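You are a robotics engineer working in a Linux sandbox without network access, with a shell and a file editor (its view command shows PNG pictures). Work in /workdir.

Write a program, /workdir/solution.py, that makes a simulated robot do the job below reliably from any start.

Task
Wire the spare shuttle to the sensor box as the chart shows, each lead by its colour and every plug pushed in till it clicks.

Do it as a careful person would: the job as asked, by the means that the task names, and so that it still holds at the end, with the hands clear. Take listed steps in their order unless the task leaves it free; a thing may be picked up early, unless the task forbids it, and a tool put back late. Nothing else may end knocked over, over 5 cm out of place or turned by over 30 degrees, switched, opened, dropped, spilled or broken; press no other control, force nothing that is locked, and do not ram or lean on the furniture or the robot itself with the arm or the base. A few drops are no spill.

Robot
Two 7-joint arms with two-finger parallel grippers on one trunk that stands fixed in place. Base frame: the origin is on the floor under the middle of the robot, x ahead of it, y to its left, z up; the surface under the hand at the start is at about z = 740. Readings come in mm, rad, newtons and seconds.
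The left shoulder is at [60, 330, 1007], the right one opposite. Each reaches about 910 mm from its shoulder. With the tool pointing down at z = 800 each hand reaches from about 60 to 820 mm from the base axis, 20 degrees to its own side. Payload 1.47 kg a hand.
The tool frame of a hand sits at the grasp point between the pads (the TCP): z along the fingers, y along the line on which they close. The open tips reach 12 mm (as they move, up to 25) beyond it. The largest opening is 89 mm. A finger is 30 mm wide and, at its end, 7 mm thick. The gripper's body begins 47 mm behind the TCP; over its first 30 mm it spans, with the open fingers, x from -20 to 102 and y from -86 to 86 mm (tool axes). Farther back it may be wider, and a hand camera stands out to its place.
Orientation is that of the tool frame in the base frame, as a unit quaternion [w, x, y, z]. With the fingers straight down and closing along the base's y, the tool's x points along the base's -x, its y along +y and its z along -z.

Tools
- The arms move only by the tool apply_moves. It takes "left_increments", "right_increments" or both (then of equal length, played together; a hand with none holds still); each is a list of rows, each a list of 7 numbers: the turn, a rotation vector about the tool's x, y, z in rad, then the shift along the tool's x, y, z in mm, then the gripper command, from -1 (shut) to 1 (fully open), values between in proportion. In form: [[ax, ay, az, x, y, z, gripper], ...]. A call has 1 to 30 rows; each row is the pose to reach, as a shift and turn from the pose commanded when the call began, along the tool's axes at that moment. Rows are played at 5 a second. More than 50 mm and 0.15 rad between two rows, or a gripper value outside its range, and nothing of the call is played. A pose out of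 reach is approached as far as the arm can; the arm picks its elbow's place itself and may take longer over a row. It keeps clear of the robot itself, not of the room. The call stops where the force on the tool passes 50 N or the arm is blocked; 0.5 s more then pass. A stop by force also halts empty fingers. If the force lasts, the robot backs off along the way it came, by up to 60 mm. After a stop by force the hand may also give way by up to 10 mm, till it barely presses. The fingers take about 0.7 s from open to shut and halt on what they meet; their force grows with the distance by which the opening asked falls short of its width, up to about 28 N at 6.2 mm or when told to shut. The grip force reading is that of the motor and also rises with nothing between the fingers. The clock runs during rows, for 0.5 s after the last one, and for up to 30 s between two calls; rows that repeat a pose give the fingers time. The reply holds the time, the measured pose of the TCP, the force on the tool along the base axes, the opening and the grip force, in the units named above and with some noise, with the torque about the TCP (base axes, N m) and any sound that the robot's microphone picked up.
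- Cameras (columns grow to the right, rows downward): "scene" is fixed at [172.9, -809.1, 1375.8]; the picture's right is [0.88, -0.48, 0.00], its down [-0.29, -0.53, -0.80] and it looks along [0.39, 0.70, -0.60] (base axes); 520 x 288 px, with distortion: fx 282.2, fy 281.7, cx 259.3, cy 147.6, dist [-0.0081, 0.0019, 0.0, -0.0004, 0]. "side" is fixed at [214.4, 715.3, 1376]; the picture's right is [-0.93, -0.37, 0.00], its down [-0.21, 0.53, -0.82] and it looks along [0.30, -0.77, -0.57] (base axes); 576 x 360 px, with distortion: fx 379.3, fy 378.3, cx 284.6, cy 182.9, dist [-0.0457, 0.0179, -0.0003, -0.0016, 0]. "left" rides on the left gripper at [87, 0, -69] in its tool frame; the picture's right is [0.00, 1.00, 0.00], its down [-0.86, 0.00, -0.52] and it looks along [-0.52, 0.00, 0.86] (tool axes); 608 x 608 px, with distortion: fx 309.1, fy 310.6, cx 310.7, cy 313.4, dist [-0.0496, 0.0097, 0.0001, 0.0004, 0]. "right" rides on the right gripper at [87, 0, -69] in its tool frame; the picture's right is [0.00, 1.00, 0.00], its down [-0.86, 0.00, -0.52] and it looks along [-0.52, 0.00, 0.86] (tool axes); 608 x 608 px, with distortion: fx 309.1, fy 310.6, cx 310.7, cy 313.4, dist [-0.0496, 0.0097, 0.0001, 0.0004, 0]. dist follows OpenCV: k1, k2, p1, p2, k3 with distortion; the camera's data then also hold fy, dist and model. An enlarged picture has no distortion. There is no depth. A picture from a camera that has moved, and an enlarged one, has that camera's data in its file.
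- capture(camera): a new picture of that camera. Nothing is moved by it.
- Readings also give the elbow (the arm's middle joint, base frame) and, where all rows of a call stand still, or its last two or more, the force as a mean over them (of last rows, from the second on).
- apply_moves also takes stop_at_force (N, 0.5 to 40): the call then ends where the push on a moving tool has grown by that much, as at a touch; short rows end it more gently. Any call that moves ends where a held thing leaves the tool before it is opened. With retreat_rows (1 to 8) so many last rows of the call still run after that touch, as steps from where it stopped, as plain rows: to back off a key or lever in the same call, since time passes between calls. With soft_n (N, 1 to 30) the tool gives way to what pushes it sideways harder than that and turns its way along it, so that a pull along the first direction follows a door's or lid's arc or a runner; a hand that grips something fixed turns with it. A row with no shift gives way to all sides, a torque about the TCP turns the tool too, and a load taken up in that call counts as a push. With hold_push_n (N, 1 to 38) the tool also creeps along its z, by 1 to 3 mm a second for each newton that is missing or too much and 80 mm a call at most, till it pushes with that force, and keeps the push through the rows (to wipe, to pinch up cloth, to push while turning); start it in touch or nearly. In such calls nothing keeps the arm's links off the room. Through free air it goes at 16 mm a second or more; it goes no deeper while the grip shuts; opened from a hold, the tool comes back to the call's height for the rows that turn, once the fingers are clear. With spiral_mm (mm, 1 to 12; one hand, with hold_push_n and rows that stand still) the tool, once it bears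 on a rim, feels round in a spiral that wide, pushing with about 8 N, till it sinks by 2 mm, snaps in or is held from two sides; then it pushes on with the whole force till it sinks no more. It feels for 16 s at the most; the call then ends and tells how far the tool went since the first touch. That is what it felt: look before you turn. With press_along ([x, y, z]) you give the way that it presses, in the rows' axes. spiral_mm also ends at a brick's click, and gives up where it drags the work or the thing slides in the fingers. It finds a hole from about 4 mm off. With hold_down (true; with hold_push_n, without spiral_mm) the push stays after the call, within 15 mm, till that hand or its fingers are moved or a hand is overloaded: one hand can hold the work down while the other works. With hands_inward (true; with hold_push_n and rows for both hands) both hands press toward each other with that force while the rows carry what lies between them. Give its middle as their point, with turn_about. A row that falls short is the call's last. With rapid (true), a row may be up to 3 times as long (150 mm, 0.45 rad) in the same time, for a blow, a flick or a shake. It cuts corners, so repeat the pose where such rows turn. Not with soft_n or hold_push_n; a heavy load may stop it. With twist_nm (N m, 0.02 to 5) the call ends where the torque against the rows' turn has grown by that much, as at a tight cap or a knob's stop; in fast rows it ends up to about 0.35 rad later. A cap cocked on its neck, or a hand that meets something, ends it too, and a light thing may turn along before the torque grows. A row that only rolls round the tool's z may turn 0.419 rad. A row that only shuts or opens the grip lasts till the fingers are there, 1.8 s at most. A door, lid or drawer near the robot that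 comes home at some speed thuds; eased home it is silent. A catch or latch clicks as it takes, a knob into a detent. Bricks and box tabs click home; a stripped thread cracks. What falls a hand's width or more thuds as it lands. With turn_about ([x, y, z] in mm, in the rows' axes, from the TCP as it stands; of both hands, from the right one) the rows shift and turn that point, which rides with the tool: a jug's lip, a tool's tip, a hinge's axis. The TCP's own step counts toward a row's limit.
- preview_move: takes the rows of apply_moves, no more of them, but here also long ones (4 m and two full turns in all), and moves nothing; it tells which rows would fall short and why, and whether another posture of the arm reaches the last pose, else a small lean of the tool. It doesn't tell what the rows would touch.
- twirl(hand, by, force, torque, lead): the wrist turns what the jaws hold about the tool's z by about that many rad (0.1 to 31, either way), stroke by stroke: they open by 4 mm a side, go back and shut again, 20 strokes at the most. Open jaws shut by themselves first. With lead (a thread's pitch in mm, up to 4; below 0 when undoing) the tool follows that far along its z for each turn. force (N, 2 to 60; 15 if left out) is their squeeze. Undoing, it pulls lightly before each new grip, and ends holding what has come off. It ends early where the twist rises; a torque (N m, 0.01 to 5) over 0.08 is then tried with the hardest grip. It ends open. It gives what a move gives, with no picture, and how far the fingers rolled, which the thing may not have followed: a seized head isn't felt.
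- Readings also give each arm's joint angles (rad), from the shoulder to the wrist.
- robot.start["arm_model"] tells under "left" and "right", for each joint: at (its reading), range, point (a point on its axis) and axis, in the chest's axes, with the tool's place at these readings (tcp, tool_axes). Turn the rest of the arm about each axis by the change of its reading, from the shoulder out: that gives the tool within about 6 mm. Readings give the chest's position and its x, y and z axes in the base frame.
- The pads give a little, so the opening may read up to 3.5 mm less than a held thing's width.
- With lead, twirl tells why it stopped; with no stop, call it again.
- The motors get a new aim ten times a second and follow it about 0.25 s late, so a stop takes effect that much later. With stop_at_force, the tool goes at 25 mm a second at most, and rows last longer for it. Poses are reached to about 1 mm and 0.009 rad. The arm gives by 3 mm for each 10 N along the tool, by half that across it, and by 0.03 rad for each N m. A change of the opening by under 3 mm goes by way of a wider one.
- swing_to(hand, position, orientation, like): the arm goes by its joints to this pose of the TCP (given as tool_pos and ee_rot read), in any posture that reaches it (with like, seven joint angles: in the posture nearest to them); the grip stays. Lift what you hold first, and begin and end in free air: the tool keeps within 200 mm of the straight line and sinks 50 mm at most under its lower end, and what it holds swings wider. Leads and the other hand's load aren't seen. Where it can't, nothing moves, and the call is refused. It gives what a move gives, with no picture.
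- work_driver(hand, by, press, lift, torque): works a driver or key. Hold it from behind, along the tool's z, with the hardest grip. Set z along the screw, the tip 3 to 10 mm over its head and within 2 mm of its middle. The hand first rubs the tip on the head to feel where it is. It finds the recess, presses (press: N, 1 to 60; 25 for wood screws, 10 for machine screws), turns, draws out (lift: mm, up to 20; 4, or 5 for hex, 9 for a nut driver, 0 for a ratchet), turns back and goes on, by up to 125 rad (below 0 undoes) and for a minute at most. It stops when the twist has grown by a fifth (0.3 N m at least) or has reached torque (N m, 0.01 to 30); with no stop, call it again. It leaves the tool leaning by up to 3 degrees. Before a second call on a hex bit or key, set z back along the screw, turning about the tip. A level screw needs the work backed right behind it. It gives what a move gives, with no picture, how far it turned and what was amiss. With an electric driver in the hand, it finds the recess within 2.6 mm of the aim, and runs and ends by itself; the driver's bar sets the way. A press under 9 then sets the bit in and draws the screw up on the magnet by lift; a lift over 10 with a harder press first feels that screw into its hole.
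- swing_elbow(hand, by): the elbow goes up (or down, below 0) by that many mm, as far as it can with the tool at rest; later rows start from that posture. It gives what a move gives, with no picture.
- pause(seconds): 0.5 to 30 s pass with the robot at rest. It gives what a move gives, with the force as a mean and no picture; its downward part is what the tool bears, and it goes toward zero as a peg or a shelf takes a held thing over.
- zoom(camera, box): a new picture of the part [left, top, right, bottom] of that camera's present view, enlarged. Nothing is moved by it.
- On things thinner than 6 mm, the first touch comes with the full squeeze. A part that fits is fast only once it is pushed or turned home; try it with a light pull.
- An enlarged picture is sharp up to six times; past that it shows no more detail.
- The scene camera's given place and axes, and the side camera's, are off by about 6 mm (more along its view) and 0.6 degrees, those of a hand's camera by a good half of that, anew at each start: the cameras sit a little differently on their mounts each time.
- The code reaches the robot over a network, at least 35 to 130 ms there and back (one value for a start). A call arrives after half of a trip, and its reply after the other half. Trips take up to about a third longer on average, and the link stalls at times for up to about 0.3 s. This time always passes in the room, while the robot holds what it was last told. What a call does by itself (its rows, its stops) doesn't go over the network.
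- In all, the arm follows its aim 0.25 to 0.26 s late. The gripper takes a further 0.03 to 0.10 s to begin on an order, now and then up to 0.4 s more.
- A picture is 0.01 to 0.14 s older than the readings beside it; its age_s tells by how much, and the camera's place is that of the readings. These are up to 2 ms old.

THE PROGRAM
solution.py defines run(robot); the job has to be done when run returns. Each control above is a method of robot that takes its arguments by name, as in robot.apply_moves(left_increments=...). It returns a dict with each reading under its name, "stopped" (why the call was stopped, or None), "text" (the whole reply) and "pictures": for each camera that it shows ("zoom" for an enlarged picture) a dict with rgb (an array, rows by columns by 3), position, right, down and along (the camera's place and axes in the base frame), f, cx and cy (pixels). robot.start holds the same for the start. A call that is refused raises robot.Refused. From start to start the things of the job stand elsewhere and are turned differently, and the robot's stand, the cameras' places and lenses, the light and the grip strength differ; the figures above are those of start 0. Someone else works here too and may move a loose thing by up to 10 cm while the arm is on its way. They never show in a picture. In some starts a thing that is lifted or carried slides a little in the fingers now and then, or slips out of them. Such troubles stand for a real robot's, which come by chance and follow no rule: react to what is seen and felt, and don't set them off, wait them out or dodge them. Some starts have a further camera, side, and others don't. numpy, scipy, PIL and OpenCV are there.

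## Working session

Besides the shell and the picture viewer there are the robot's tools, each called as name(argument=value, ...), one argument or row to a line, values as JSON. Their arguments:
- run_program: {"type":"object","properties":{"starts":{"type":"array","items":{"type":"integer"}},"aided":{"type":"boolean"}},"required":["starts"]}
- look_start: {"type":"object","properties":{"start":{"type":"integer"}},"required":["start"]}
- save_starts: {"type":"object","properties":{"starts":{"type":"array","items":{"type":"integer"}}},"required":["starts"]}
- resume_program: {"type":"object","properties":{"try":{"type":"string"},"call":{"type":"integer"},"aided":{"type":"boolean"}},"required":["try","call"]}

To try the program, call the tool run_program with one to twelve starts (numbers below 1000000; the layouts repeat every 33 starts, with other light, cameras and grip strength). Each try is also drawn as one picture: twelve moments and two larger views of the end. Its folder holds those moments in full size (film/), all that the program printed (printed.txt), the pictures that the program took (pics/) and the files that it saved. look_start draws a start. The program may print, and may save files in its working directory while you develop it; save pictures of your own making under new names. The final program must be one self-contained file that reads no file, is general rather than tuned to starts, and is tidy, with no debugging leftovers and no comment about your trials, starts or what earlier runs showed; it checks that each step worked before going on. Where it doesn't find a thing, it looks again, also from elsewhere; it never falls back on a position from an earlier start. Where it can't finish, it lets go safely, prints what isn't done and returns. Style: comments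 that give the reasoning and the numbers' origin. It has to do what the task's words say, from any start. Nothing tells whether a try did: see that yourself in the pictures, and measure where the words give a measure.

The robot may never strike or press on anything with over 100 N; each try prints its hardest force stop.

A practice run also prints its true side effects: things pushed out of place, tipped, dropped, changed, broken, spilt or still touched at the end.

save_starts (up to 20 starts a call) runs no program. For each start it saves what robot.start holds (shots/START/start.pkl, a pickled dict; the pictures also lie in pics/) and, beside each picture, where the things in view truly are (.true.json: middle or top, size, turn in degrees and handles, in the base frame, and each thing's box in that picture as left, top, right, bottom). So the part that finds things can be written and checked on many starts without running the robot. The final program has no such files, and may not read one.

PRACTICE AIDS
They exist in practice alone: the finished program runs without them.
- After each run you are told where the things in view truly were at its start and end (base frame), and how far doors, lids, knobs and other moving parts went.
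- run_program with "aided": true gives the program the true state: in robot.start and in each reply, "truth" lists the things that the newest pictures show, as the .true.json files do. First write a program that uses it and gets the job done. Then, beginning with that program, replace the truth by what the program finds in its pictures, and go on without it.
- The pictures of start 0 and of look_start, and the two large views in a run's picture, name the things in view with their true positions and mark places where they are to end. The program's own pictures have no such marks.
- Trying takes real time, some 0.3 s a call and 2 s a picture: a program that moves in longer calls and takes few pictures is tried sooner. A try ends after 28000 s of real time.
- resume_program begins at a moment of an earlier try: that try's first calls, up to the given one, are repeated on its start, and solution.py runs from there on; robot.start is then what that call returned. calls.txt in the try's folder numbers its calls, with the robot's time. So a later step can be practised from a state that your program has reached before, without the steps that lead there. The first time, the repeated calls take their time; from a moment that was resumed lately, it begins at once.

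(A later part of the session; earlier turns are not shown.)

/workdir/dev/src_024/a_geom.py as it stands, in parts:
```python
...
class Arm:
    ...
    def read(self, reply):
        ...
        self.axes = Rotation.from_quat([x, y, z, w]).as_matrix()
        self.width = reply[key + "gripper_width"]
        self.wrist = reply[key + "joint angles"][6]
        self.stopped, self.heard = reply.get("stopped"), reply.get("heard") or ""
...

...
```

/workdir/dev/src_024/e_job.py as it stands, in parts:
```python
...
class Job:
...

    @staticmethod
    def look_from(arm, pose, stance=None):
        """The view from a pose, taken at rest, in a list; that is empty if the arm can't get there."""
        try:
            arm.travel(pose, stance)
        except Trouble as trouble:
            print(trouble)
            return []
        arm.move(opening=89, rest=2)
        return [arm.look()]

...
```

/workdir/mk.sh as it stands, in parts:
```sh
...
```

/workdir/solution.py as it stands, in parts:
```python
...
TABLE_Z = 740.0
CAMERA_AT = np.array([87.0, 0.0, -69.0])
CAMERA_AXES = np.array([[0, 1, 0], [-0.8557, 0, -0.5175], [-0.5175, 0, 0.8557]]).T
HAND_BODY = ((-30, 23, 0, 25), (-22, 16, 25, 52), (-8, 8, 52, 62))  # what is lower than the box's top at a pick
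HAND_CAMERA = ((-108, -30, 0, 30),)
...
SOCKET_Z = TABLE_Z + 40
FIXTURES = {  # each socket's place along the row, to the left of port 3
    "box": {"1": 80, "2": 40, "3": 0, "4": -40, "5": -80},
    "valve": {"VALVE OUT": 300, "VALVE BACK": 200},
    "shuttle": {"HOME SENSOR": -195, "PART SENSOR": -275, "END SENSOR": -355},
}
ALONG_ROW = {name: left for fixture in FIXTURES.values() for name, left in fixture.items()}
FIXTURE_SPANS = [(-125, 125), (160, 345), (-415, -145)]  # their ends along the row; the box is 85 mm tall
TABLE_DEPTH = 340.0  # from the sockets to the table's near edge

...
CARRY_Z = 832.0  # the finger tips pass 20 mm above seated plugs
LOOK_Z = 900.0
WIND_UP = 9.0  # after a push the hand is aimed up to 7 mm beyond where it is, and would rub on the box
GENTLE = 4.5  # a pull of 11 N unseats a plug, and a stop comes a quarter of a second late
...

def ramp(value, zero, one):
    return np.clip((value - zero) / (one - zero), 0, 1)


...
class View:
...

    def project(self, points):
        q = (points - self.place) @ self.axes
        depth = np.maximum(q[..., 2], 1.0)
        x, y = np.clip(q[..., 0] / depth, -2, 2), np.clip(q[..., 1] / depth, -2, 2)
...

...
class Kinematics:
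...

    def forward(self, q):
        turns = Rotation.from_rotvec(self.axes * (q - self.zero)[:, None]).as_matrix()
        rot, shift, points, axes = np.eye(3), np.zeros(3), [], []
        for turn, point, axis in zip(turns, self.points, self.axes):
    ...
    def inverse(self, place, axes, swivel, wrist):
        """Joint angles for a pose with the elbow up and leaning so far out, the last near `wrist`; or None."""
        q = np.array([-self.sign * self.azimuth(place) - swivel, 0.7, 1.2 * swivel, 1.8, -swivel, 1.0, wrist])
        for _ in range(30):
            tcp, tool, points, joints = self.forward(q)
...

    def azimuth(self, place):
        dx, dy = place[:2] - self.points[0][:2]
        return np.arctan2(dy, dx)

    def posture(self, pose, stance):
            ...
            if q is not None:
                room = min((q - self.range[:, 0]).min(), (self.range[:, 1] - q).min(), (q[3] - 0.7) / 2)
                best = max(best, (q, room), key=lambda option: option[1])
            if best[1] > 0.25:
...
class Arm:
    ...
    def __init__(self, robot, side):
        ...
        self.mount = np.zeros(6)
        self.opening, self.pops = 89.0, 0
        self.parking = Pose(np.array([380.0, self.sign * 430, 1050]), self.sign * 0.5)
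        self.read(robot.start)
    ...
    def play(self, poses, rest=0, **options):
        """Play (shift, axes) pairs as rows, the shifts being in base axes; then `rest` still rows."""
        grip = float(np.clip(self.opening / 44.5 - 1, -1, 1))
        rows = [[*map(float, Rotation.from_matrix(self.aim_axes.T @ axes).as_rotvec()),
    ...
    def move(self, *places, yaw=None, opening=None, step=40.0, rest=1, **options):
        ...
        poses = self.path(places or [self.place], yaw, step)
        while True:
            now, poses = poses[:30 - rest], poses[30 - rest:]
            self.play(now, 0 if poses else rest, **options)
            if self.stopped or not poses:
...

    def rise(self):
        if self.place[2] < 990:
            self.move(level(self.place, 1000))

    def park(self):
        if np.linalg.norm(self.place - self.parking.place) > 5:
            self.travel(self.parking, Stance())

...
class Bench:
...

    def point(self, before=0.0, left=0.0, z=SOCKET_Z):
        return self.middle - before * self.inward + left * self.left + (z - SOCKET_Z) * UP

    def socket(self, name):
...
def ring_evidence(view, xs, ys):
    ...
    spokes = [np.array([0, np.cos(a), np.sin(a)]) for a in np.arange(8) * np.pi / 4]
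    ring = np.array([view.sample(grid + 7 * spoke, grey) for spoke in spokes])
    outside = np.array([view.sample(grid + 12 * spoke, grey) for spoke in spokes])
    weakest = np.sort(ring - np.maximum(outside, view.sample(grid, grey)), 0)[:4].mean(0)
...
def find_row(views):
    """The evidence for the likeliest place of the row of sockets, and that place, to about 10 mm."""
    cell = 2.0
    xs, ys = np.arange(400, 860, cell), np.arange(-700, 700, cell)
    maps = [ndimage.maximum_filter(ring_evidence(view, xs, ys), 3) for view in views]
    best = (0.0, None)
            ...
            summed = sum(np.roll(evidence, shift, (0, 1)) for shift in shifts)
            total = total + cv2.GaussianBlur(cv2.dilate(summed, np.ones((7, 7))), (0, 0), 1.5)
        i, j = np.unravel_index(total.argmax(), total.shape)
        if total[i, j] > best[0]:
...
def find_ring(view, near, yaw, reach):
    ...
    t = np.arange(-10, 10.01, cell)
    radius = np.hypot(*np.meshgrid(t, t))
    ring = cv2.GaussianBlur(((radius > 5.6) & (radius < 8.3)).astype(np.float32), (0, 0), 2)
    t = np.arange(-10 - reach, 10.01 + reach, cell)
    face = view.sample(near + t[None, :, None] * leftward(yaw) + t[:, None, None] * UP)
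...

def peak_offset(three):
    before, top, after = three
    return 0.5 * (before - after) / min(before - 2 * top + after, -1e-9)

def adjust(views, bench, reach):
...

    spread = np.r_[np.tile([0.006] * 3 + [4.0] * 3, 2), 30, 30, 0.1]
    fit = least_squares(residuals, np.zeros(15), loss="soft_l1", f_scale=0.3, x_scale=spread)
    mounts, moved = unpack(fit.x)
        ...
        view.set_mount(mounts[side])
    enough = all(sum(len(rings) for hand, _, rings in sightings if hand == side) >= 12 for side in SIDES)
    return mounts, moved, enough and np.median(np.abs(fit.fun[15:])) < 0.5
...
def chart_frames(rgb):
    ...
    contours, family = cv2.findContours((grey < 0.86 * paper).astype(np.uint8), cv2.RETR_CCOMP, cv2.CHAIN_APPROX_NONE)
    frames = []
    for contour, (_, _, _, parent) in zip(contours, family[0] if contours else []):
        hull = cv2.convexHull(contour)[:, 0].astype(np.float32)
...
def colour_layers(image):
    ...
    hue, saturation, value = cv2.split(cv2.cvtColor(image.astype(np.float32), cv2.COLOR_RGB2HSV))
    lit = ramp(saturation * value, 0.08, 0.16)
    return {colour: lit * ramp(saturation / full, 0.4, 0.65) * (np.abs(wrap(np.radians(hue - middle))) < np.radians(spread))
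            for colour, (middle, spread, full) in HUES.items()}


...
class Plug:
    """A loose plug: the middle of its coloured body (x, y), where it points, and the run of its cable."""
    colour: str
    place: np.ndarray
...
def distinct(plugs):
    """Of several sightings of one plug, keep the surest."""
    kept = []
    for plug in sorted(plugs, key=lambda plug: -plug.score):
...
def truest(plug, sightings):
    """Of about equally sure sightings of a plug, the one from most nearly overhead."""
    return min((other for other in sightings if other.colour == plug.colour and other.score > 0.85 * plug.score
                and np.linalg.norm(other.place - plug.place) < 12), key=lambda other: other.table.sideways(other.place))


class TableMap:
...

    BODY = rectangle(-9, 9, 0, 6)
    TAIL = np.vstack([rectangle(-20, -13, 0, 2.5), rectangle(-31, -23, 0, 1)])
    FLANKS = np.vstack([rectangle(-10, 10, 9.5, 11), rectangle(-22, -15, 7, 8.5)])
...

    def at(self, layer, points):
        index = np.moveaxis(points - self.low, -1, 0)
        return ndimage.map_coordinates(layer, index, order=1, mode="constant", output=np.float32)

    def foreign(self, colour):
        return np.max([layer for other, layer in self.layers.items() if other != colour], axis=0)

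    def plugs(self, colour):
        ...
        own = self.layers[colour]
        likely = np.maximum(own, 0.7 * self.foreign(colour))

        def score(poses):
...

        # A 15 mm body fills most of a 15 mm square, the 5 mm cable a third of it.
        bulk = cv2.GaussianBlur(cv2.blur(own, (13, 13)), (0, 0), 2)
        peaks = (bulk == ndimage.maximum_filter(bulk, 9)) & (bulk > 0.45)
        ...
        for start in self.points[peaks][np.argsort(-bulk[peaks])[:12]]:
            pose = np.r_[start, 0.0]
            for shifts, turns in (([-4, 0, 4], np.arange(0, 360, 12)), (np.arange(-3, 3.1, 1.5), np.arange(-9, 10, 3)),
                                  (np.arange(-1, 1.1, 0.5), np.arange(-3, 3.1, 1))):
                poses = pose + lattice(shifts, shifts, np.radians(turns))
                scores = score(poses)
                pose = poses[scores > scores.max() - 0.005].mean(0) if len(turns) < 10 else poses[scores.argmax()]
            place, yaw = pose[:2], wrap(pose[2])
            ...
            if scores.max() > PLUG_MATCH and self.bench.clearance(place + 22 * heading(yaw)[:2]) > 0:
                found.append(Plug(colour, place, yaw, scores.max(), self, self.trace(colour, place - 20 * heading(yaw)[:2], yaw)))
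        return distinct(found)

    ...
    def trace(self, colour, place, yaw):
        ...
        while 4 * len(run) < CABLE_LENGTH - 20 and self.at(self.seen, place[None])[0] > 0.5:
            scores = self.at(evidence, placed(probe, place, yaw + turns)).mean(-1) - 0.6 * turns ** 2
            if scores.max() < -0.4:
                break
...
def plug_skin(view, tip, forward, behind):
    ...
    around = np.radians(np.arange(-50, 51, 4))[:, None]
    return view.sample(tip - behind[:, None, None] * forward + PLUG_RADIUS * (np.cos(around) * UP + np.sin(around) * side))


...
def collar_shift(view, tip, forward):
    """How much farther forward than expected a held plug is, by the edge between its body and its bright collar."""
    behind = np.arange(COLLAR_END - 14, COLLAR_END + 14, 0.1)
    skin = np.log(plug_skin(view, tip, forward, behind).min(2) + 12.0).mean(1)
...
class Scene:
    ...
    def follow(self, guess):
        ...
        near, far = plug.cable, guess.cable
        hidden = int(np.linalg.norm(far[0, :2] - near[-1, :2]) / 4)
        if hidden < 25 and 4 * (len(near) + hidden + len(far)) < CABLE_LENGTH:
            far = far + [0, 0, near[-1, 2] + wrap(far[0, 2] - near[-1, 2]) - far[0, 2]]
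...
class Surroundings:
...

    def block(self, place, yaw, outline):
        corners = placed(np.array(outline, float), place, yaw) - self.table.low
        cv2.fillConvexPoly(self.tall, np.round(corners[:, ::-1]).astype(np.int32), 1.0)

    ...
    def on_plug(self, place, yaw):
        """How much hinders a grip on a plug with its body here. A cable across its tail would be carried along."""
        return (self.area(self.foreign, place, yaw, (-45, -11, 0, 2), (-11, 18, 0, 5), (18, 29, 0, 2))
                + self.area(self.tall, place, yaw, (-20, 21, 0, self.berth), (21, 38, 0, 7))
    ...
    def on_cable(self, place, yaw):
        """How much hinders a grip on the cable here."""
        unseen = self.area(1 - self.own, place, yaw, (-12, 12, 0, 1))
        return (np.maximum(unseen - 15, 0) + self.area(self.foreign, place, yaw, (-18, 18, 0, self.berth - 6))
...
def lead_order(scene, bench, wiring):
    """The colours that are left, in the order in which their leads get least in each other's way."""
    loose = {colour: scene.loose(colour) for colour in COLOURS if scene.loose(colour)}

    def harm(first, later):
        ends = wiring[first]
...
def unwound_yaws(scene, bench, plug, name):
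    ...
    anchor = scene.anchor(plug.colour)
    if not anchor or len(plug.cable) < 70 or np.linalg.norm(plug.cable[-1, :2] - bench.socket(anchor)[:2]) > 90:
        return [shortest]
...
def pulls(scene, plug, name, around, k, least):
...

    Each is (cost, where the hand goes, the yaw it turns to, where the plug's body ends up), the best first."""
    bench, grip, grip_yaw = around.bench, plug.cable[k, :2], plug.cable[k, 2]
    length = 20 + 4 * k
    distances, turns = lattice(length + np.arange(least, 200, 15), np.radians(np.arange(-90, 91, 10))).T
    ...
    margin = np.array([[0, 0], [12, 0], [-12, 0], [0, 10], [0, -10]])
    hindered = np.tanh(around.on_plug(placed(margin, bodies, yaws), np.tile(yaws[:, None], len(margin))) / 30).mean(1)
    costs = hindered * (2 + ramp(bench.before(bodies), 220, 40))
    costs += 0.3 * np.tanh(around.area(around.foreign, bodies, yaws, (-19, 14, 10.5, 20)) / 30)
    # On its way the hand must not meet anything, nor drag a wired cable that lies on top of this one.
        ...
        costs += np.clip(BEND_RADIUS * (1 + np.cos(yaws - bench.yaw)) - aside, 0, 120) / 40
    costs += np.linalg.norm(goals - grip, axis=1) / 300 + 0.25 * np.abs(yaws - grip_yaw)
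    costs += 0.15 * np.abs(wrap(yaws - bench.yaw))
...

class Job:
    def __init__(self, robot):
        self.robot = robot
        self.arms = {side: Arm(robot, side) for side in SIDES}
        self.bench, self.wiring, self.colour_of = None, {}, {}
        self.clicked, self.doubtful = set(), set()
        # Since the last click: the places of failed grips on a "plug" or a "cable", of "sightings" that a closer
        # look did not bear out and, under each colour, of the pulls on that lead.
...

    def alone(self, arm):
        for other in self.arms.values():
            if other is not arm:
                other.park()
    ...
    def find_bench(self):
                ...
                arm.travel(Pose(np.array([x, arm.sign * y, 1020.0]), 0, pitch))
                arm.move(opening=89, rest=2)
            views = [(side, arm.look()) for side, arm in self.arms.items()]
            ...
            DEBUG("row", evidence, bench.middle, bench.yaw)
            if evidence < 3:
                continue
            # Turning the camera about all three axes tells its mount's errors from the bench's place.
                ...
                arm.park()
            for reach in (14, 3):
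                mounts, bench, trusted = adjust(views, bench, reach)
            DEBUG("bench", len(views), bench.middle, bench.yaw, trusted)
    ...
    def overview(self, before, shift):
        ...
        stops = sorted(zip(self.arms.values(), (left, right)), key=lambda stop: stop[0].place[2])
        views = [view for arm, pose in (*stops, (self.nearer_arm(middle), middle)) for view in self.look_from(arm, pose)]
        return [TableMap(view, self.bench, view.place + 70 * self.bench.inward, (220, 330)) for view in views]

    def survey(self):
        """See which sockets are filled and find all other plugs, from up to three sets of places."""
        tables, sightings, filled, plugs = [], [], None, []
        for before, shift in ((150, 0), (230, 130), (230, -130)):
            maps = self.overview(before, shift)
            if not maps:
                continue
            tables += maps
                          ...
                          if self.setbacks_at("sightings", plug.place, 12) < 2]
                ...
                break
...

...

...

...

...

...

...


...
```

View /workdir/dev/g.png

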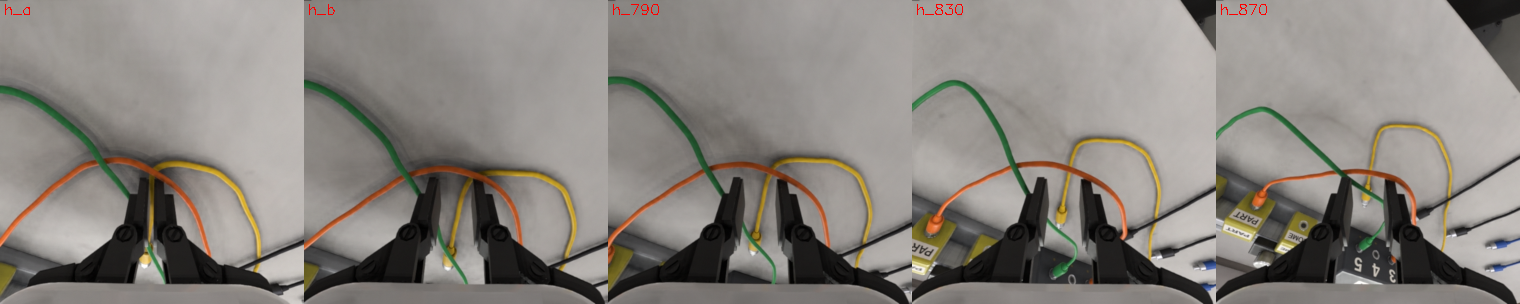

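View /workdir/dev/g2.png

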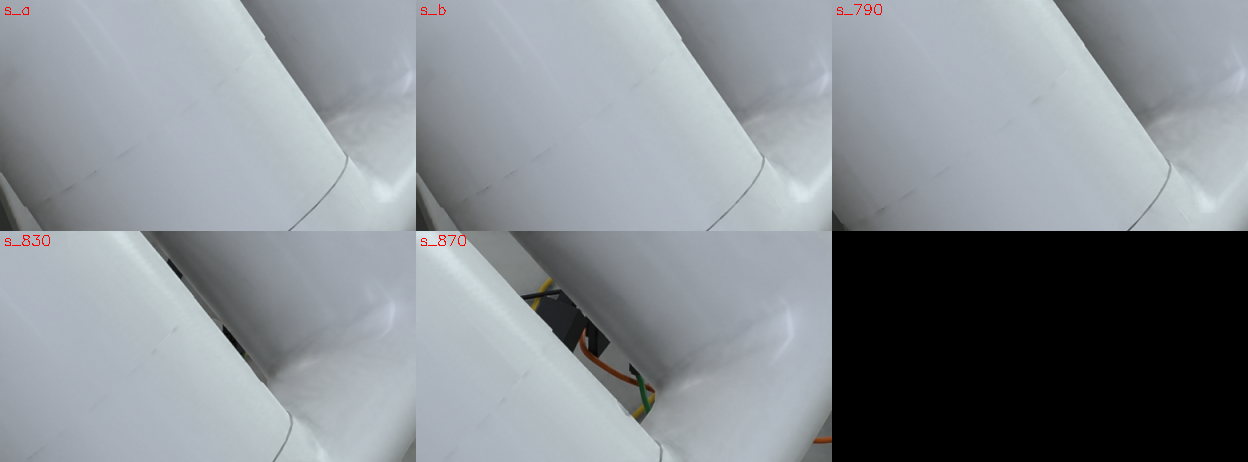

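```bash
cd /workdir && grep -l "HEARD pop" runs/0*/log.txt | while read f; do echo $f; grep -B3 "HEARD pop" $f | cut -c1-150; done | tail -70; grep -c "let_go stopped" runs/02*/log.txt | grep -v ":0"
cat > dev/x_hook.py <<'EOF'

def run(robot):
    job = resumed(robot); arm = job.arms["right"]; other = job.arms["left"]
    def show(tag):
        r = arm.reply
        builtins.print(tag, arm.place, arm.width, r["right_ft_force"], r["right_wrist_torque"], bool(r.get("stopped")), r.get("heard"))
    def pic(tag):
        cv2.imwrite(f"h_{tag}.png", arm.look().rgb[..., ::-1])
    arm.move(opening=26, rest=2); show("open"); pic("a")
    arm.move(level(arm.place, 920), step=5, stop_at_force=GENTLE); show("rise"); pic("b")
    builtins.print(arm.reply["text"])
    arm.move(rest=4); show("rest")
    arm.move(arm.place + 30 * job.bench.inward, step=5, stop_at_force=GENTLE); show("in"); pic("c")
    arm.move(arm.place + 30 * job.bench.inward, step=5, stop_at_force=GENTLE); show("in"); pic("d")
    arm.move(level(arm.place, 960), step=5, stop_at_force=GENTLE); show("rise"); pic("e")
EOF
sh mk.sh && python3 dev/res.py 024_start39 239 dev/x_hook.py
```

```text
runs/014_start13/log.txt
[430 t694] carry [89.  11.5 12. ] [ 1.5 -0.5 -1.1] 3.7 stopped in row 9 (right hand): the force on the tool changed by as much as was asked; the comma
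[432 t698] PRINT the carry was stopped: stopped in row 9 (right hand): the force on the tool changed by as much as was asked; the commanded pose now l
[432 t698] TROUBLE the carry was stopped: stopped in row 9 (right hand): the force on the tool changed by as much as was asked; the commanded pose now
[433 t698] HEARD pop
[434 t700] HEARD pop
runs/014_start9/log.txt
[398 t599] descend 0.2 [ 1. -0.] True
[400 t602] cable width 6.0
[401 t604] carry [12.8 -1.1 12.3] [ 3.6 -0.8 -0.3] 5.8 stopped in row 6 (left hand): the force on the tool changed by as much as was asked; the comman
[403 t606] HEARD pop
--
[776 t1219] carry [  96.9 -104.    12.4] [ 2.3 -2.5 -0.7] 3.7 stopped in row 13 (right hand): the force on the tool changed by as much as was asked; t
[778 t1223] PRINT the carry was stopped: stopped in row 13 (right hand): the force on the tool changed by as much as was asked; the commanded pose now
[778 t1223] TROUBLE the carry was stopped: stopped in row 13 (right hand): the force on the tool changed by as much as was asked; the commanded pose n
[780 t1223] HEARD pop
runs/024_start39/log.txt
[238 t371] cable width 3.8
[239 t378] carry [-1.4  1.4  0.1] 3.8 False 
[241 t385] NOTE let_go stopped [ 450.7 -120.1  884. ]
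[244 t388] HEARD pop
runs/020_start15/log.txt:1
runs/020_start9/log.txt:2
runs/024_start39/log.txt:1
runs/024_start63/log.txt:1
```

resume_program(
  try="024_start39",
  call=239,
)

```text
start 39: the program ran to its end; ended at 395 s after 11 calls; force stops 0; side effects: none; picture: runs/026_start39/film.png
truly, at the start (base frame, mm): yellow lead middle [431.0, 32.0, 743.0]; yellow plug middle [554.0, 122.0, 747.0], turned -79.0 degrees; yellow plug middle [579.0, -4.0, 747.0], turned -79.0 degrees; blue lead middle [405.0, 402.0, 743.0]; blue plug middle [555.0, 384.0, 747.0], turned -122.0 degrees; blue plug middle [488.0, 275.0, 747.0], turned -122.0 degrees; orange lead middle [356.0, -61.0, 744.0]; orange plug middle [475.0, 34.0, 747.0], turned -74.0 degrees; orange plug middle [504.0, -89.0, 747.0], turned -76.0 degrees; black lead middle [350.0, 195.0, 743.0]; black plug middle [501.0, 210.0, 747.0], turned -109.0 degrees; black plug middle [459.0, 89.0, 747.0], turned -109.0 degrees; green lead middle [314.0, -223.0, 741.0]; green plug middle [465.0, -204.0, 747.0], turned -107.0 degrees; green plug middle [427.0, -325.0, 747.0], turned -107.0 degrees
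truly, at the end (base frame, mm): yellow lead middle [467.0, 11.0, 749.0]; yellow plug middle [619.0, 150.0, 780.0], turned -89.0 degrees; yellow plug middle [539.0, -62.0, 748.0], turned -62.0 degrees; blue lead middle [405.0, 402.0, 743.0]; blue plug middle [555.0, 384.0, 747.0], turned -122.0 degrees; blue plug middle [488.0, 275.0, 747.0], turned -122.0 degrees; orange lead middle [495.0, -71.0, 760.0]; orange plug middle [619.0, 69.0, 780.0], turned -87.0 degrees; orange plug middle [619.0, -204.0, 781.0], turned -92.0 degrees; black lead middle [382.0, 136.0, 743.0]; black plug middle [512.0, 156.0, 748.0], turned -116.0 degrees; black plug middle [518.0, 49.0, 748.0], turned -103.0 degrees; green lead middle [496.0, -147.0, 761.0]; green plug middle [619.0, -10.0, 780.0], turned -89.0 degrees; green plug middle [620.0, -285.0, 780.0], turned -90.0 degrees
open [ 447.2 -119.4  771.2] 25.7 [0.6, 1.1, -0.8] [0.01, 0.0, 0.0] False None
rise [ 451.3 -119.5  884.6] 25.3 [3.4, 0.2, -2.4] [0.01, -0.1, -0.01] True None
clock: 384.9
left_tool_pos: [379.9, 430.6, 1050.2]
left_ee_rot: [0.0, -0.247, 0.969, -0.001]
left_ft_force: [0.2, 0.2, -0.4]
left_wrist_torque: [-0.02, 0.0, 0.01]
left_gripper_width: 88.8
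left_finger_force: 0.2
left_joint angles: [-2.327, 0.796, 2.365, 2.231, -0.524, 1.543, -2.414]
left_elbow: [-40.9, 488.8, 1237.7]
right_tool_pos: [451.3, -119.5, 884.6]
right_ee_rot: [0.007, -0.311, 0.95, -0.002]
right_ft_force: [3.4, 0.2, -2.4]
right_wrist_torque: [0.01, -0.1, -0.01]
right_gripper_width: 25.3
right_finger_force: 0.0
right_joint angles: [-0.979, 0.63, 1.604, 2.229, -0.749, 1.063, -2.728]
right_elbow: [199.8, -442.7, 1243.3]
right joints allow a turn about the tool's z of: [6.283, -0.524]
chest position: [-0.1, 0.1, 1007.0]
chest axes: [[1.0, 0.0, -0.0001], [0.0, 1.0, 0.0], [0.0001, 0.0, 1.0]]
stopped in row 25 (right hand): the force on the tool changed by as much as was asked; the commanded pose now lies on the row's line, as far along as the tool got
rest [ 450.5 -119.1  884.3] 25.3 [3.6, -0.6, -1.9] [-0.04, -0.11, 0.02] False None
in [ 480.1 -118.3  885.1] 25.3 [0.4, -0.1, -0.7] [-0.02, 0.01, -0.03] False None
in [ 509.7 -118.9  883.3] 25.3 [1.2, 0.1, -0.5] [-0.01, -0.01, 0.02] False None
rise [ 509.3 -118.3  962.6] 25.3 [0.4, -0.5, 0.1] [-0.01, -0.06, 0.0] False None
```

```bash
cd /workdir && cat dev/ed.py && python3 - <<'EOF'
import sys; sys.path.insert(0,'dev')
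from ed import *
sub(A, '''        self.width = reply[key + "gripper_width"]
''', '''        self.width, self.force = reply[key + "gripper_width"], np.array(reply[key + "ft_force"], float)
''')
sub(E, '''    @staticmethod
    def let_go(arm, ease=0.0):
        """Open, shift by `ease` and draw the hand up. A cable looped round the fingers slides off if they close."""
        arm.move(opening=26, rest=2)
        if arm.move(arm.place + ease, level(arm.place + ease, LOOK_Z + 20), step=5, stop_at_force=GENTLE):
            DEBUG("NOTE let_go stopped", arm.place)
            arm.move(arm.place - 8 * UP, opening=8 if arm.place[2] > CARRY_Z else 26, rest=3)
            arm.move(level(arm.place, LOOK_Z + 20), step=5, stop_at_force=2 * GENTLE)
''', '''    def let_go(self, arm, ease=0.0):
        """Open, shift by `ease` and draw the hand up, feeling whether a cable comes along."""
        arm.move(opening=PICK_OPENING + 2, rest=2)
        arm.move(arm.place + ease, level(arm.place + ease, LOOK_Z + 20), step=5, stop_at_force=GENTLE)
        # A taut cable clings to the fingers and rises with them. It drops off when the hand gives way to its pull,
        # which as a rule is towards the sockets, or else when the fingers close and their knuckles draw in.
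        for attempt in range(4):
            if not arm.stopped:
                return
            high = arm.place[2] > CARRY_Z
            arm.move(opening=12 if high and attempt else None, rest=4)
            pull = level(arm.force, 0) + self.bench.inward
            goal = arm.place + (50 if high else 3) * pull / max(np.linalg.norm(pull), 1) - 8 * high * UP
            too_near = min(self.bench.before(arm.place), 65) - self.bench.before(goal)
            DEBUG("NOTE let_go stopped", arm.place, arm.force, goal, too_near)
            arm.move(goal - max(too_near, 0) * self.bench.inward, step=5, stop_at_force=GENTLE)
            arm.move(level(arm.place, LOOK_Z + 70), step=5, stop_at_force=GENTLE)
''')
EOF
cat > dev/x_hook.py <<'EOF'

def run(robot):
    job = resumed(robot); arm = job.arms["right"]
    job.let_go(arm)
    cv2.imwrite(f"h.png", arm.look().rgb[..., ::-1])
    builtins.print(open("log.txt").read(), arm.place, arm.stopped)
EOF
sh mk.sh && python3 dev/res.py 024_start39 239 dev/x_hook.py
```

```text
A,B,BB,C,CC,D,E=['/workdir/src/'+n+'.py' for n in ('a_geom','b_bench','bb_chart','c_see','cc_held','d_plan','e_job')]
def sub(path, old, new, n=1):
    s=open(path).read(); assert s.count(old)>=1,(path,old); assert n==0 or s.count(old)==n,(path,old,s.count(old)); open(path,'w').write(s.replace(old,new))
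```

resume_program(
  try="024_start39",
  call=239,
)

```text
start 39: the program ran to its end; ended at 394 s after 6 calls; force stops 0; side effects: none; picture: runs/027_start39/film.png
truly, at the start (base frame, mm): yellow lead middle [431.0, 32.0, 743.0]; yellow plug middle [554.0, 122.0, 747.0], turned -79.0 degrees; yellow plug middle [579.0, -4.0, 747.0], turned -79.0 degrees; blue lead middle [405.0, 402.0, 743.0]; blue plug middle [555.0, 384.0, 747.0], turned -122.0 degrees; blue plug middle [488.0, 275.0, 747.0], turned -122.0 degrees; orange lead middle [356.0, -61.0, 744.0]; orange plug middle [475.0, 34.0, 747.0], turned -74.0 degrees; orange plug middle [504.0, -89.0, 747.0], turned -76.0 degrees; black lead middle [350.0, 195.0, 743.0]; black plug middle [501.0, 210.0, 747.0], turned -109.0 degrees; black plug middle [459.0, 89.0, 747.0], turned -109.0 degrees; green lead middle [314.0, -223.0, 741.0]; green plug middle [465.0, -204.0, 747.0], turned -107.0 degrees; green plug middle [427.0, -325.0, 747.0], turned -107.0 degrees
truly, at the end (base frame, mm): yellow lead middle [467.0, 11.0, 749.0]; yellow plug middle [619.0, 150.0, 780.0], turned -89.0 degrees; yellow plug middle [539.0, -63.0, 748.0], turned -61.0 degrees; blue lead middle [405.0, 402.0, 743.0]; blue plug middle [555.0, 384.0, 747.0], turned -122.0 degrees; blue plug middle [488.0, 275.0, 747.0], turned -122.0 degrees; orange lead middle [495.0, -71.0, 760.0]; orange plug middle [619.0, 69.0, 780.0], turned -87.0 degrees; orange plug middle [619.0, -204.0, 781.0], turned -92.0 degrees; black lead middle [382.0, 136.0, 743.0]; black plug middle [512.0, 156.0, 748.0], turned -116.0 degrees; black plug middle [517.0, 50.0, 748.0], turned -104.0 degrees; green lead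 middle [496.0, -147.0, 761.0]; green plug middle [619.0, -10.0, 780.0], turned -89.0 degrees; green plug middle [620.0, -285.0, 780.0], turned -90.0 degrees
[242 t387] NOTE let_go stopped [ 451.3 -120.4  884.3] [ 3.5  0.  -1.3] [ 501.3 -120.4  876.3] -68.3
 [ 499.5 -119.5  971.3] None
```

```bash
cd /workdir && sh mk.sh && python3 dev/res.py 024_start63 393 dev/x_hook.py
```

```text
(no output)
```

resume_program(
  try="024_start63",
  call=393,
)

```text
start 63: the program ran to its end; ended at 657 s after 6 calls; force stops 0; side effects: none; picture: runs/028_start63/film.png
truly, at the start (base frame, mm): yellow lead middle [381.0, -78.0, 744.0]; yellow plug middle [519.0, -26.0, 747.0], turned -100.0 degrees; yellow plug middle [516.0, -156.0, 747.0], turned -94.0 degrees; blue lead middle [299.0, 341.0, 743.0]; blue plug middle [448.0, 313.0, 747.0], turned -126.0 degrees; blue plug middle [374.0, 209.0, 747.0], turned -126.0 degrees; orange lead middle [303.0, -75.0, 745.0]; orange plug middle [452.0, -109.0, 748.0], turned -123.0 degrees; orange plug middle [373.0, -207.0, 747.0], turned -129.0 degrees; black lead middle [395.0, -21.0, 743.0]; black plug middle [526.0, 56.0, 747.0], turned -85.0 degrees; black plug middle [539.0, -71.0, 747.0], turned -84.0 degrees; green lead middle [340.0, -325.0, 743.0]; green plug middle [480.0, -267.0, 747.0], turned -92.0 degrees; green plug middle [475.0, -395.0, 747.0], turned -92.0 degrees
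truly, at the end (base frame, mm): yellow lead middle [446.0, -137.0, 759.0]; yellow plug middle [569.0, 0.0, 780.0], turned -90.0 degrees; yellow plug middle [570.0, -275.0, 780.0], turned -90.0 degrees; blue lead middle [299.0, 341.0, 743.0]; blue plug middle [448.0, 313.0, 747.0], turned -126.0 degrees; blue plug middle [374.0, 209.0, 747.0], turned -126.0 degrees; orange lead middle [444.0, -217.0, 760.0]; orange plug middle [569.0, -81.0, 780.0], turned -87.0 degrees; orange plug middle [569.0, -354.0, 780.0], turned -93.0 degrees; black lead middle [441.0, 1.0, 759.0]; black plug middle [569.0, 120.0, 780.0], turned -90.0 degrees; black plug middle [569.0, -120.0, 780.0], turned -90.0 degrees; green lead middle [392.0, -356.0, 750.0]; green plug middle [446.0, -189.0, 748.0], turned -68.0 degrees; green plug middle [570.0, -435.0, 780.0], turned -90.0 degrees; wiring chart middle [785.0, -29.0, 899.0], turned -83.0 degrees
[396 t649] NOTE let_go stopped [ 391.5 -188.8  869.4] [ 3.5  0.7 -1. ] [ 440.9 -181.1  861.4] -78.45
 [ 439.5 -181.4  970.2] None
```

```bash
cd /workdir && rm -rf dev/src_028 && cp -r src dev/src_028 && python3 - <<'EOF'
import sys; sys.path.insert(0,'dev')
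from ed import *
# ---- a_geom
sub(A, '''CAMERA_AT = np.array([87.0, 0.0, -69.0])
CAMERA_AXES = np.array([[0, 1, 0], [-0.8557, 0, -0.5175], [-0.5175, 0, 0.8557]]).T
''', '''CAMERA_AT = np.array([87.0, 0.0, -69.0])  # in the tool's axes, as are the picture's right, down and along:
CAMERA_AXES = np.array([[0, 1, 0], [-0.8557, 0, -0.5175], [-0.5175, 0, 0.8557]]).T
FULL_OPENING = 89.0
''')
sub(A, '''FIXTURES = {  # each socket's place along the row, to the left of port 3
    "box": {"1": 80, "2": 40, "3": 0, "4": -40, "5": -80},
    "valve": {"VALVE OUT": 300, "VALVE BACK": 200},
    "shuttle": {"HOME SENSOR": -195, "PART SENSOR": -275, "END SENSOR": -355},
}
ALONG_ROW = {name: left for fixture in FIXTURES.values() for name, left in fixture.items()}
FIXTURE_SPANS = [(-125, 125), (160, 345), (-415, -145)]  # their ends along the row; the box is 85 mm tall
''', '''ALONG_ROW = {  # each socket's place along the row, to the left of port 3
    "1": 80, "2": 40, "3": 0, "4": -40, "5": -80,
    "VALVE OUT": 300, "VALVE BACK": 200,
    "HOME SENSOR": -195, "PART SENSOR": -275, "END SENSOR": -355,
}
FIXTURE_SPANS = [(-125, 125), (160, 345), (-415, -145)]  # the ends of the box (85 mm tall), the valve, the shuttle
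''')
sub(A, '''LOOK_Z = 900.0
''', '''LOOK_Z = 900.0  # here the hand is above the fixtures and a pixel of its camera covers under 1 mm of the table
''')
sub(A, '''def ramp(value, zero, one):
''', '''def ramp(value, zero, one):
    """A soft threshold that goes from 0 to 1 between two values."""
''')
sub(A, '''    def project(self, points):
''', '''    def project(self, points):
        """The pixels of points in the room, with OpenCV's model of the distortion."""
''')
sub(A, '''    def forward(self, q):
''', '''    def forward(self, q):
        """The TCP, the tool's axes and each joint's point and axis, at some joint angles."""
''')
sub(A, '''        q = np.array([-self.sign * self.azimuth(place) - swivel, 0.7, 1.2 * swivel, 1.8, -swivel, 1.0, wrist])
''', '''        # Damped Newton steps from a plain elbow-up posture; 300 mm of error count as much as 1 rad.
        q = np.array([-self.sign * self.azimuth(place) - swivel, 0.7, 1.2 * swivel, 1.8, -swivel, 1.0, wrist])
''')
sub(A, '''    def azimuth(self, place):
''', '''    def azimuth(self, place):
        """The heading from the shoulder to a place."""
''')
sub(A, '''                room = min((q - self.range[:, 0]).min(), (self.range[:, 1] - q).min(), (q[3] - 0.7) / 2)
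''', '''                # A nearly straight elbow is a limit too: there the arm follows small moves badly.
                room = min((q - self.range[:, 0]).min(), (self.range[:, 1] - q).min(), (q[3] - 0.7) / 2)
''')
sub(A, '''        self.opening, self.pops = 89.0, 0
''', '''        self.opening = FULL_OPENING
        self.pops = 0  # the sound of a plug that leaves its socket
''')
sub(A, "np.clip(self.opening / 44.5 - 1, -1, 1)", "np.clip(2 * self.opening / FULL_OPENING - 1, -1, 1)")
sub(A, '''        while True:
            now, poses = poses[:30 - rest], poses[30 - rest:]
''', '''        while True:
            now, poses = poses[:30 - rest], poses[30 - rest:]  # a call takes 30 rows
''')
sub(A, '''    def rise(self):
''', '''    def rise(self):
        """Go up to where the hand is above the chart, the tallest thing on the table.""" 
'''.replace('""" \n', '"""\n').replace("Go up to where the hand is above the chart, the tallest thing on the table.", "Go straight up, so that a wide swing stays clear of all that is on the table."))
sub(A, '''    def park(self):
''', '''    def park(self):
        """Wait high up on the hand's own side, out of the other's way."""
''')
# ---- b_bench
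sub(B, '''    def point(self, before=0.0, left=0.0, z=SOCKET_Z):
''', '''    def point(self, before=0.0, left=0.0, z=SOCKET_Z):
        """The place so far in front of the sockets and so far to the left of port 3."""
''')
sub(B, '''    ring = np.array([view.sample(grid + 7 * spoke, grey) for spoke in spokes])
''', '''    # The ring's radius is 7 mm. It has to stand out all round, so the weaker half of the spokes is what counts.
    ring = np.array([view.sample(grid + 7 * spoke, grey) for spoke in spokes])
''')
sub(B, '''    cell = 2.0
    xs, ys = np.arange(400, 860, cell), np.arange(-700, 700, cell)
''', '''    cell = 2.0
    xs, ys = np.arange(400, 860, cell), np.arange(-700, 700, cell)  # all that the hands can reach
''')
sub(B, '''            total = total + cv2.GaussianBlur(cv2.dilate(summed, np.ones((7, 7))), (0, 0), 1.5)
''', '''            # Till the mounts are corrected, two views may disagree by 7 mm either way.
            total = total + cv2.GaussianBlur(cv2.dilate(summed, np.ones((7, 7))), (0, 0), 1.5)
''')
sub(B, '''    radius = np.hypot(*np.meshgrid(t, t))
    ring = cv2.GaussianBlur(((radius > 5.6) & (radius < 8.3)).astype(np.float32), (0, 0), 2)
''', '''    radius = np.hypot(*np.meshgrid(t, t))
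    ring = cv2.GaussianBlur(((radius > 5.6) & (radius < 8.3)).astype(np.float32), (0, 0), 2)  # its measured edges
''')
sub(B, '''def peak_offset(three):
''', '''def peak_offset(three):
    """Where the parabola through three neighbouring values peaks, counted from the middle one."""
''')
sub(B, '''    spread = np.r_[np.tile([0.006] * 3 + [4.0] * 3, 2), 30, 30, 0.1]
''', '''    # The mounts are stated to be off by about 0.006 rad and 4 mm; a ring is found to about 0.2 pixels.
    spread = np.r_[np.tile([0.006] * 3 + [4.0] * 3, 2), 30, 30, 0.1]
''')
sub(B, '''    enough = all(''', '''    # Twelve rings give four times as many numbers as a mount has unknowns.
    enough = all(''')
# ---- chart
sub(BB, '''    frames = []
    for contour, (_, _, _, parent)''', '''    # A frame's inside is a hole in the ink, with four corners and about five times as wide as it is high.
    frames = []
    for contour, (_, _, _, parent)''')
# ---- c_see
sub(C, '''    lit = ramp(saturation * value, 0.08, 0.16)
    return {colour: lit * ramp(saturation / full, 0.4, 0.65) * (np.abs(wrap(np.radians(hue - middle))) < np.radians(spread))
            for colour, (middle, spread, full) in HUES.items()}
''', '''    lit = ramp(saturation * value, 0.08, 0.16)  # in darker pixels the hue is only grain
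    # A thing's edge is where half of its saturation is left.
    return {colour: lit * ramp(saturation / full, 0.4, 0.65) * (np.abs((hue - middle + 180) % 360 - 180) < spread)
            for colour, (middle, spread, full) in HUES.items()}
''')
sub(C, '''    """A loose plug: the middle of its coloured body (x, y), where it points, and the run of its cable."""
''', '''    """A loose plug: the middle of its coloured body (x, y), where it points, how surely and on which map it is
    seen, and the run of its cable."""
''')
sub(C, '''    """Of several sightings of one plug, keep the surest."""
''', '''    """Of several sightings of one plug, keep the surest. Two plugs can't be nearer than their width of 15 mm."""
''')
sub(C, '''    return min((other for other in sightings if other.colour == plug.colour and other.score > 0.85 * plug.score
                and np.linalg.norm(other.place - plug.place) < 12), key=lambda other: other.table.sideways(other.place))
''', '''    alike = [other for other in sightings if other.colour == plug.colour and other.score > 0.85 * plug.score
             and np.linalg.norm(other.place - plug.place) < 12]
    return min(alike, key=lambda other: other.table.sideways(other.place))
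''')
sub(C, '''    BODY = rectangle(-9, 9, 0, 6)
''', '''    # A plug's pattern, from its make: the body and the tail have the lead's colour, the flanks and the nose don't.
    BODY = rectangle(-9, 9, 0, 6)
''')
sub(C, '''    def at(self, layer, points):
''', '''    def at(self, layer, points):
        """A layer's values at points (x, y); 0 off the map."""
''')
sub(C, '''    def foreign(self, colour):
''', '''    def foreign(self, colour):
        """Where any lead other than this one is seen."""
''')
sub(C, '''        likely = np.maximum(own, 0.7 * self.foreign(colour))
''', '''        likely = np.maximum(own, 0.7 * self.foreign(colour))  # another cable may lie across it
''')
sub(C, '''        # A 15 mm body fills most of a 15 mm square, the 5 mm cable a third of it.
''', '''        # A 15 mm body fills a 13 mm square, the 5 mm cable under half of it.
''')
sub(C, '''            pose = np.r_[start, 0.0]
            for shifts, turns in (([-4, 0, 4], np.arange(0, 360, 12)), (np.arange(-3, 3.1, 1.5), np.arange(-9, 10, 3)),
                                  (np.arange(-1, 1.1, 0.5), np.arange(-3, 3.1, 1))):
''', '''            pose = np.r_[start, 0.0]
            # Each search is finer; the last takes the middle of the poses that fit about equally well.
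            for shifts, turns in (([-4, 0, 4], np.arange(0, 360, 12)),
                                  (np.arange(-3, 3.1, 1.5), np.arange(-9, 10, 3)),
                                  (np.arange(-1, 1.1, 0.5), np.arange(-3, 3.1, 1))):
''')
sub(C, "# Each search is finer; the last takes the middle of the poses that fit about equally well.", "# Each search is finer; the later ones take the middle of the poses that fit about equally well.")
sub(C, '''                found.append(Plug(colour, place, yaw, scores.max(), self, self.trace(colour, place - 20 * heading(yaw)[:2], yaw)))
''', '''                cable = self.trace(colour, place - 20 * heading(yaw)[:2], yaw)
                found.append(Plug(colour, place, yaw, scores.max(), self, cable))
''')
sub(C, '''            scores = self.at(evidence, placed(probe, place, yaw + turns)).mean(-1) - 0.6 * turns ** 2
''', '''            # The cable is stiff: where it is hidden, it goes straight on.
            scores = self.at(evidence, placed(probe, place, yaw + turns)).mean(-1) - 0.6 * turns ** 2
''')
# ---- held
sub(CC, '''    return view.sample(tip - behind[:, None, None] * forward + PLUG_RADIUS * (np.cos(around) * UP + np.sin(around) * side))
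''', '''    outward = np.cos(around) * UP + np.sin(around) * side
    return view.sample(tip - behind[:, None, None] * forward + PLUG_RADIUS * outward)
''')
sub(CC, '''    """How much farther forward than expected a held plug is, by the edge between its body and its bright collar."""
''', '''    """How much farther forward than expected a held plug is, by the edge between its body and its bright collar;
    and that edge's contrast."""
''')
# ---- plan
sub(D, '''        hidden = int(np.linalg.norm(far[0, :2] - near[-1, :2]) / 4)
''', '''        hidden = int(np.linalg.norm(far[0, :2] - near[-1, :2]) / 4)  # in the steps of a trace
''')
sub(D, '''    def block(self, place, yaw, outline):
''', '''    def block(self, place, yaw, outline):
        """Mark a plug as tall by its outline, since its collar and pin have no colour of their own."""
''')
sub(D, '''        """How much hinders a grip on a plug with its body here. A cable across its tail would be carried along."""
''', '''        """How much (mm2) hinders a grip on a plug with its body here. A cable across its tail would come along."""
''')
sub(D, '''        """How much hinders a grip on the cable here."""
''', '''        """How much (mm2) hinders a grip on the cable here; it has to show all along the fingers."""
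''')
sub(D, '''    """The colours that are left, in the order in which their leads get least in each other's way."""
''', '''    """The colours that are left, in the order in which their leads get least in each other's way.

    A harm of 1 stands for about one extra step, such as a pull on a plug that has got covered."""
''')
sub(D, '''    if not anchor or len(plug.cable) < 70 or''', '''    # A curl shows only in a cable that is seen all the way to its other socket.
    if not anchor or len(plug.cable) < 70 or''')
sub(D, '''    Each is (cost, where the hand goes, the yaw it turns to, where the plug's body ends up), the best first."""
''', '''    Each is (cost, where the hand goes, the yaw it turns to, where the plug's body ends up), the best first.
    The costs are weights of judgement: about 2 for what takes another pull, 9 for meeting a fixture."""
''')
sub(D, '''    hindered = np.tanh(around.on_plug(placed(margin, bodies, yaws), np.tile(yaws[:, None], len(margin))) / 30).mean(1)
    costs = hindered * (2 + ramp(bench.before(bodies), 220, 40))
''', '''    hindrance = around.on_plug(placed(margin, bodies, yaws), np.tile(yaws[:, None], len(margin)))
    costs = np.tanh(hindrance / 30).mean(1) * (2 + ramp(bench.before(bodies), 220, 40))
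''')
sub(D, '''    costs += np.linalg.norm(goals - grip, axis=1) / 300 + 0.25''', '''    # All else being equal, the pull is short and straight and leaves the plug pointing at the sockets.
    costs += np.linalg.norm(goals - grip, axis=1) / 300 + 0.25''')
# ---- job
sub(E, "opening=89, rest=2", "opening=FULL_OPENING, rest=2", 2)
sub(E, '''class Job:
    def __init__''', '''class Job:
    """The whole job and what is known of it so far."""

    def __init__''')
sub(E, '''        self.clicked, self.doubtful = set(), set()
''', '''        # The sockets that have clicked, and those of them that may be the source of an unexplained pop.
        self.clicked, self.doubtful = set(), set()
''')
sub(E, '''    def alone(self, arm):
''', '''    def alone(self, arm):
        """An arm, with the other one parked."""
''')
sub(E, '''            if evidence < 3:
''', '''            if evidence < 3:  # a ring that shows well in a view gives about 0.4
''')
sub(E, '''            for reach in (14, 3):
''', '''            for reach in (14, 3):  # the second fit looks for each ring only where the first puts it
''')
sub(E, '''        views = [view for arm, pose in (*stops, (self.nearer_arm(middle), middle)) for view in self.look_from(arm, pose)]
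''', '''        stops.append((self.nearer_arm(middle), middle))
        views = [view for arm, pose in stops for view in self.look_from(arm, pose)]
''')
sub(E, '''            plugs = [truest(plug, sightings) for colour, ends in self.wiring.items()
                     for plug in distinct([plug for plug in sightings if plug.colour == colour])[:len({*ends} - {*filled})]]
''', '''            plugs = []
            for colour, ends in self.wiring.items():
                surest = distinct([plug for plug in sightings if plug.colour == colour])
                plugs += [truest(plug, sightings) for plug in surest[:len({*ends} - {*filled})]]
''')
sub(E, '''                scene.follow(max((table.end_of_cable(colour, name) for table in tables), key=lambda plug: len(plug.cable)))
''', '''                guesses = [table.end_of_cable(colour, name) for table in tables]
                scene.follow(max(guesses, key=lambda plug: len(plug.cable)))
''')
sub(E, '''                own_side = arm.sign''', '''                # Room to the joints' limits counts most; then the nearer arm, the elbow out and the camera behind.
                own_side = arm.sign''')
sub(E, '''        For a small lift they feel for the table. The legs get slower, and each is aimed anew."""
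        arm.move(level(place, 870), level(place, 818), yaw=yaw, opening=opening)
        for z, step in ((790, 5), (782, 4), (TOUCH_Z + (lift if lift > 3 else -4), 3)):
            if arm.stopped or arm.move(level(place, z), step=step, stop_at_force=5):
''', '''        For a small lift they feel for the table. The legs get slower, and each is aimed anew."""
        arm.move(level(place, TOUCH_Z + 105), level(place, TOUCH_Z + 53), yaw=yaw, opening=opening)
        for height, step in ((25, 5), (17, 4), (lift if lift > 3 else -4, 3)):
            if arm.stopped or arm.move(level(place, TOUCH_Z + height), step=step, stop_at_force=5):
''')
sub(E, '''        way, row = (1, 377) if arm.stance.reversed else (-1, 427)
''', '''        way, row = (1, 377) if arm.stance.reversed else (-1, 427)  # the picture's row in which the collar lies
''')
sub(E, '''        # The grip is true to about 2 mm along the plug. The rest of the shift is a plug that sits higher or lower,
        # as when it lay on a cable: it is nearer or farther along the line of sight.
''', '''        # The grip is true to about 2 mm along the plug. The rest of the shift is a plug that sits higher or lower,
        # as when it lay on a cable: it is nearer or farther along the line of sight.
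''')
sub(E, '''        def offset():
            return''', '''        def offset():
            """The plug's tip, from the socket's mouth."""
            return''')
sub(E, '''    def setbacks_at(self, kind, place, distance):
''', '''    def setbacks_at(self, kind, place, distance):
        """How often a thing of some kind has gone wrong near a place; the same is not tried there again."""
''')
sub(E, '''        seen = next((other for other in table.plugs(plug.colour) if np.linalg.norm(other.place - plug.place) < 12), plug)
''', '''        seen = next((new for new in table.plugs(plug.colour) if np.linalg.norm(new.place - plug.place) < 12), plug)
''')
sub(E, '''            start = plug.cable[max(k - 6, 0)]
''', '''            # The closer look follows the cable anew and takes the freest spot within about 12 mm of the planned one.
            start = plug.cable[max(k - 6, 0)]
''')
sub(E, '''            if not 0.8 < arm.width < 11:
''', '''            if not 0.8 < arm.width < 11:  # from the 5 mm cable in pads that give, to the boot
''')
sub(E, '''    def hands_off(self):
''', '''    def hands_off(self):
        """Let go with any hand that is still down at its work."""
''')
sub(E, '''            if arm.opening < 80 and arm.place[2] < LOOK_Z:
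                self.let_go(arm)


def run(robot):
    job = Job(robot)
    for task in ((job.find_bench, job.find_chart, job.wire), (job.hands_off,), *([arm.park] for arm in job.arms.values())):
        try:
            for part in task:
                part()
        except (Trouble, robot.Refused) as trouble:
            print(trouble)
''', '''            if arm.opening < FULL_OPENING and arm.place[2] < LOOK_Z:
                self.let_go(arm)

    def work(self):
        self.find_bench()
        self.find_chart()
        self.wire()


def run(robot):
    job = Job(robot)
    # However the work ends, the hands let go and get clear.
    for part in (job.work, job.hands_off, *(arm.park for arm in job.arms.values())):
        try:
            part()
        except (Trouble, robot.Refused) as trouble:
            print(trouble)
''')
EOF
cat > mkfinal.sh <<'EOF'
cd /workdir; cat src/*.py | grep -v -E '^\s*DEBUG|# DEV$' > solution.py; python3 -m py_compile solution.py
awk 'length > 120 {print FILENAME": "FNR": "length}' solution.py; grep -n -i -E 'debug|# DEV' solution.py; wc -l solution.py
EOF
sh mkfinal.sh; grep -h " row " runs/024*/log.txt | cut -c1-60 | head -12
```

```text
1434 solution.py
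[6 t12] row 7.41 [690. -78. 780.] -0.01
[6 t10] row 7.23 [638. 116. 780.] 0.01
[6 t11] row 6.17 [636.  68. 780.] 0.0
[6 t11] row 5.47 [532.  70. 780.] 0.01
[6 t11] row 6.23 [580. -78. 780.] 0.0
[6 t11] row 6.57 [636.  70. 780.] -0.01
[6 t11] row 7.33 [638. -28. 780.] -0.01
[6 t12] row 6.6 [632.  22. 780.] 0.01
[6 t11] row 6.73 [586.  72. 780.] -0.01
[6 t11] row 7.43 [686. -84. 780.] 0.0
[6 t10] row 7.09 [634.  70. 780.] 0.0
[6 t11] row 5.63 [582. -82. 780.] 0.01
```

```bash
cd /workdir && sh mk.sh && cp solution.py dev/sol_029.py && rm -rf dev/src_029 && cp -r src dev/src_029
```

```text
(no output)
```

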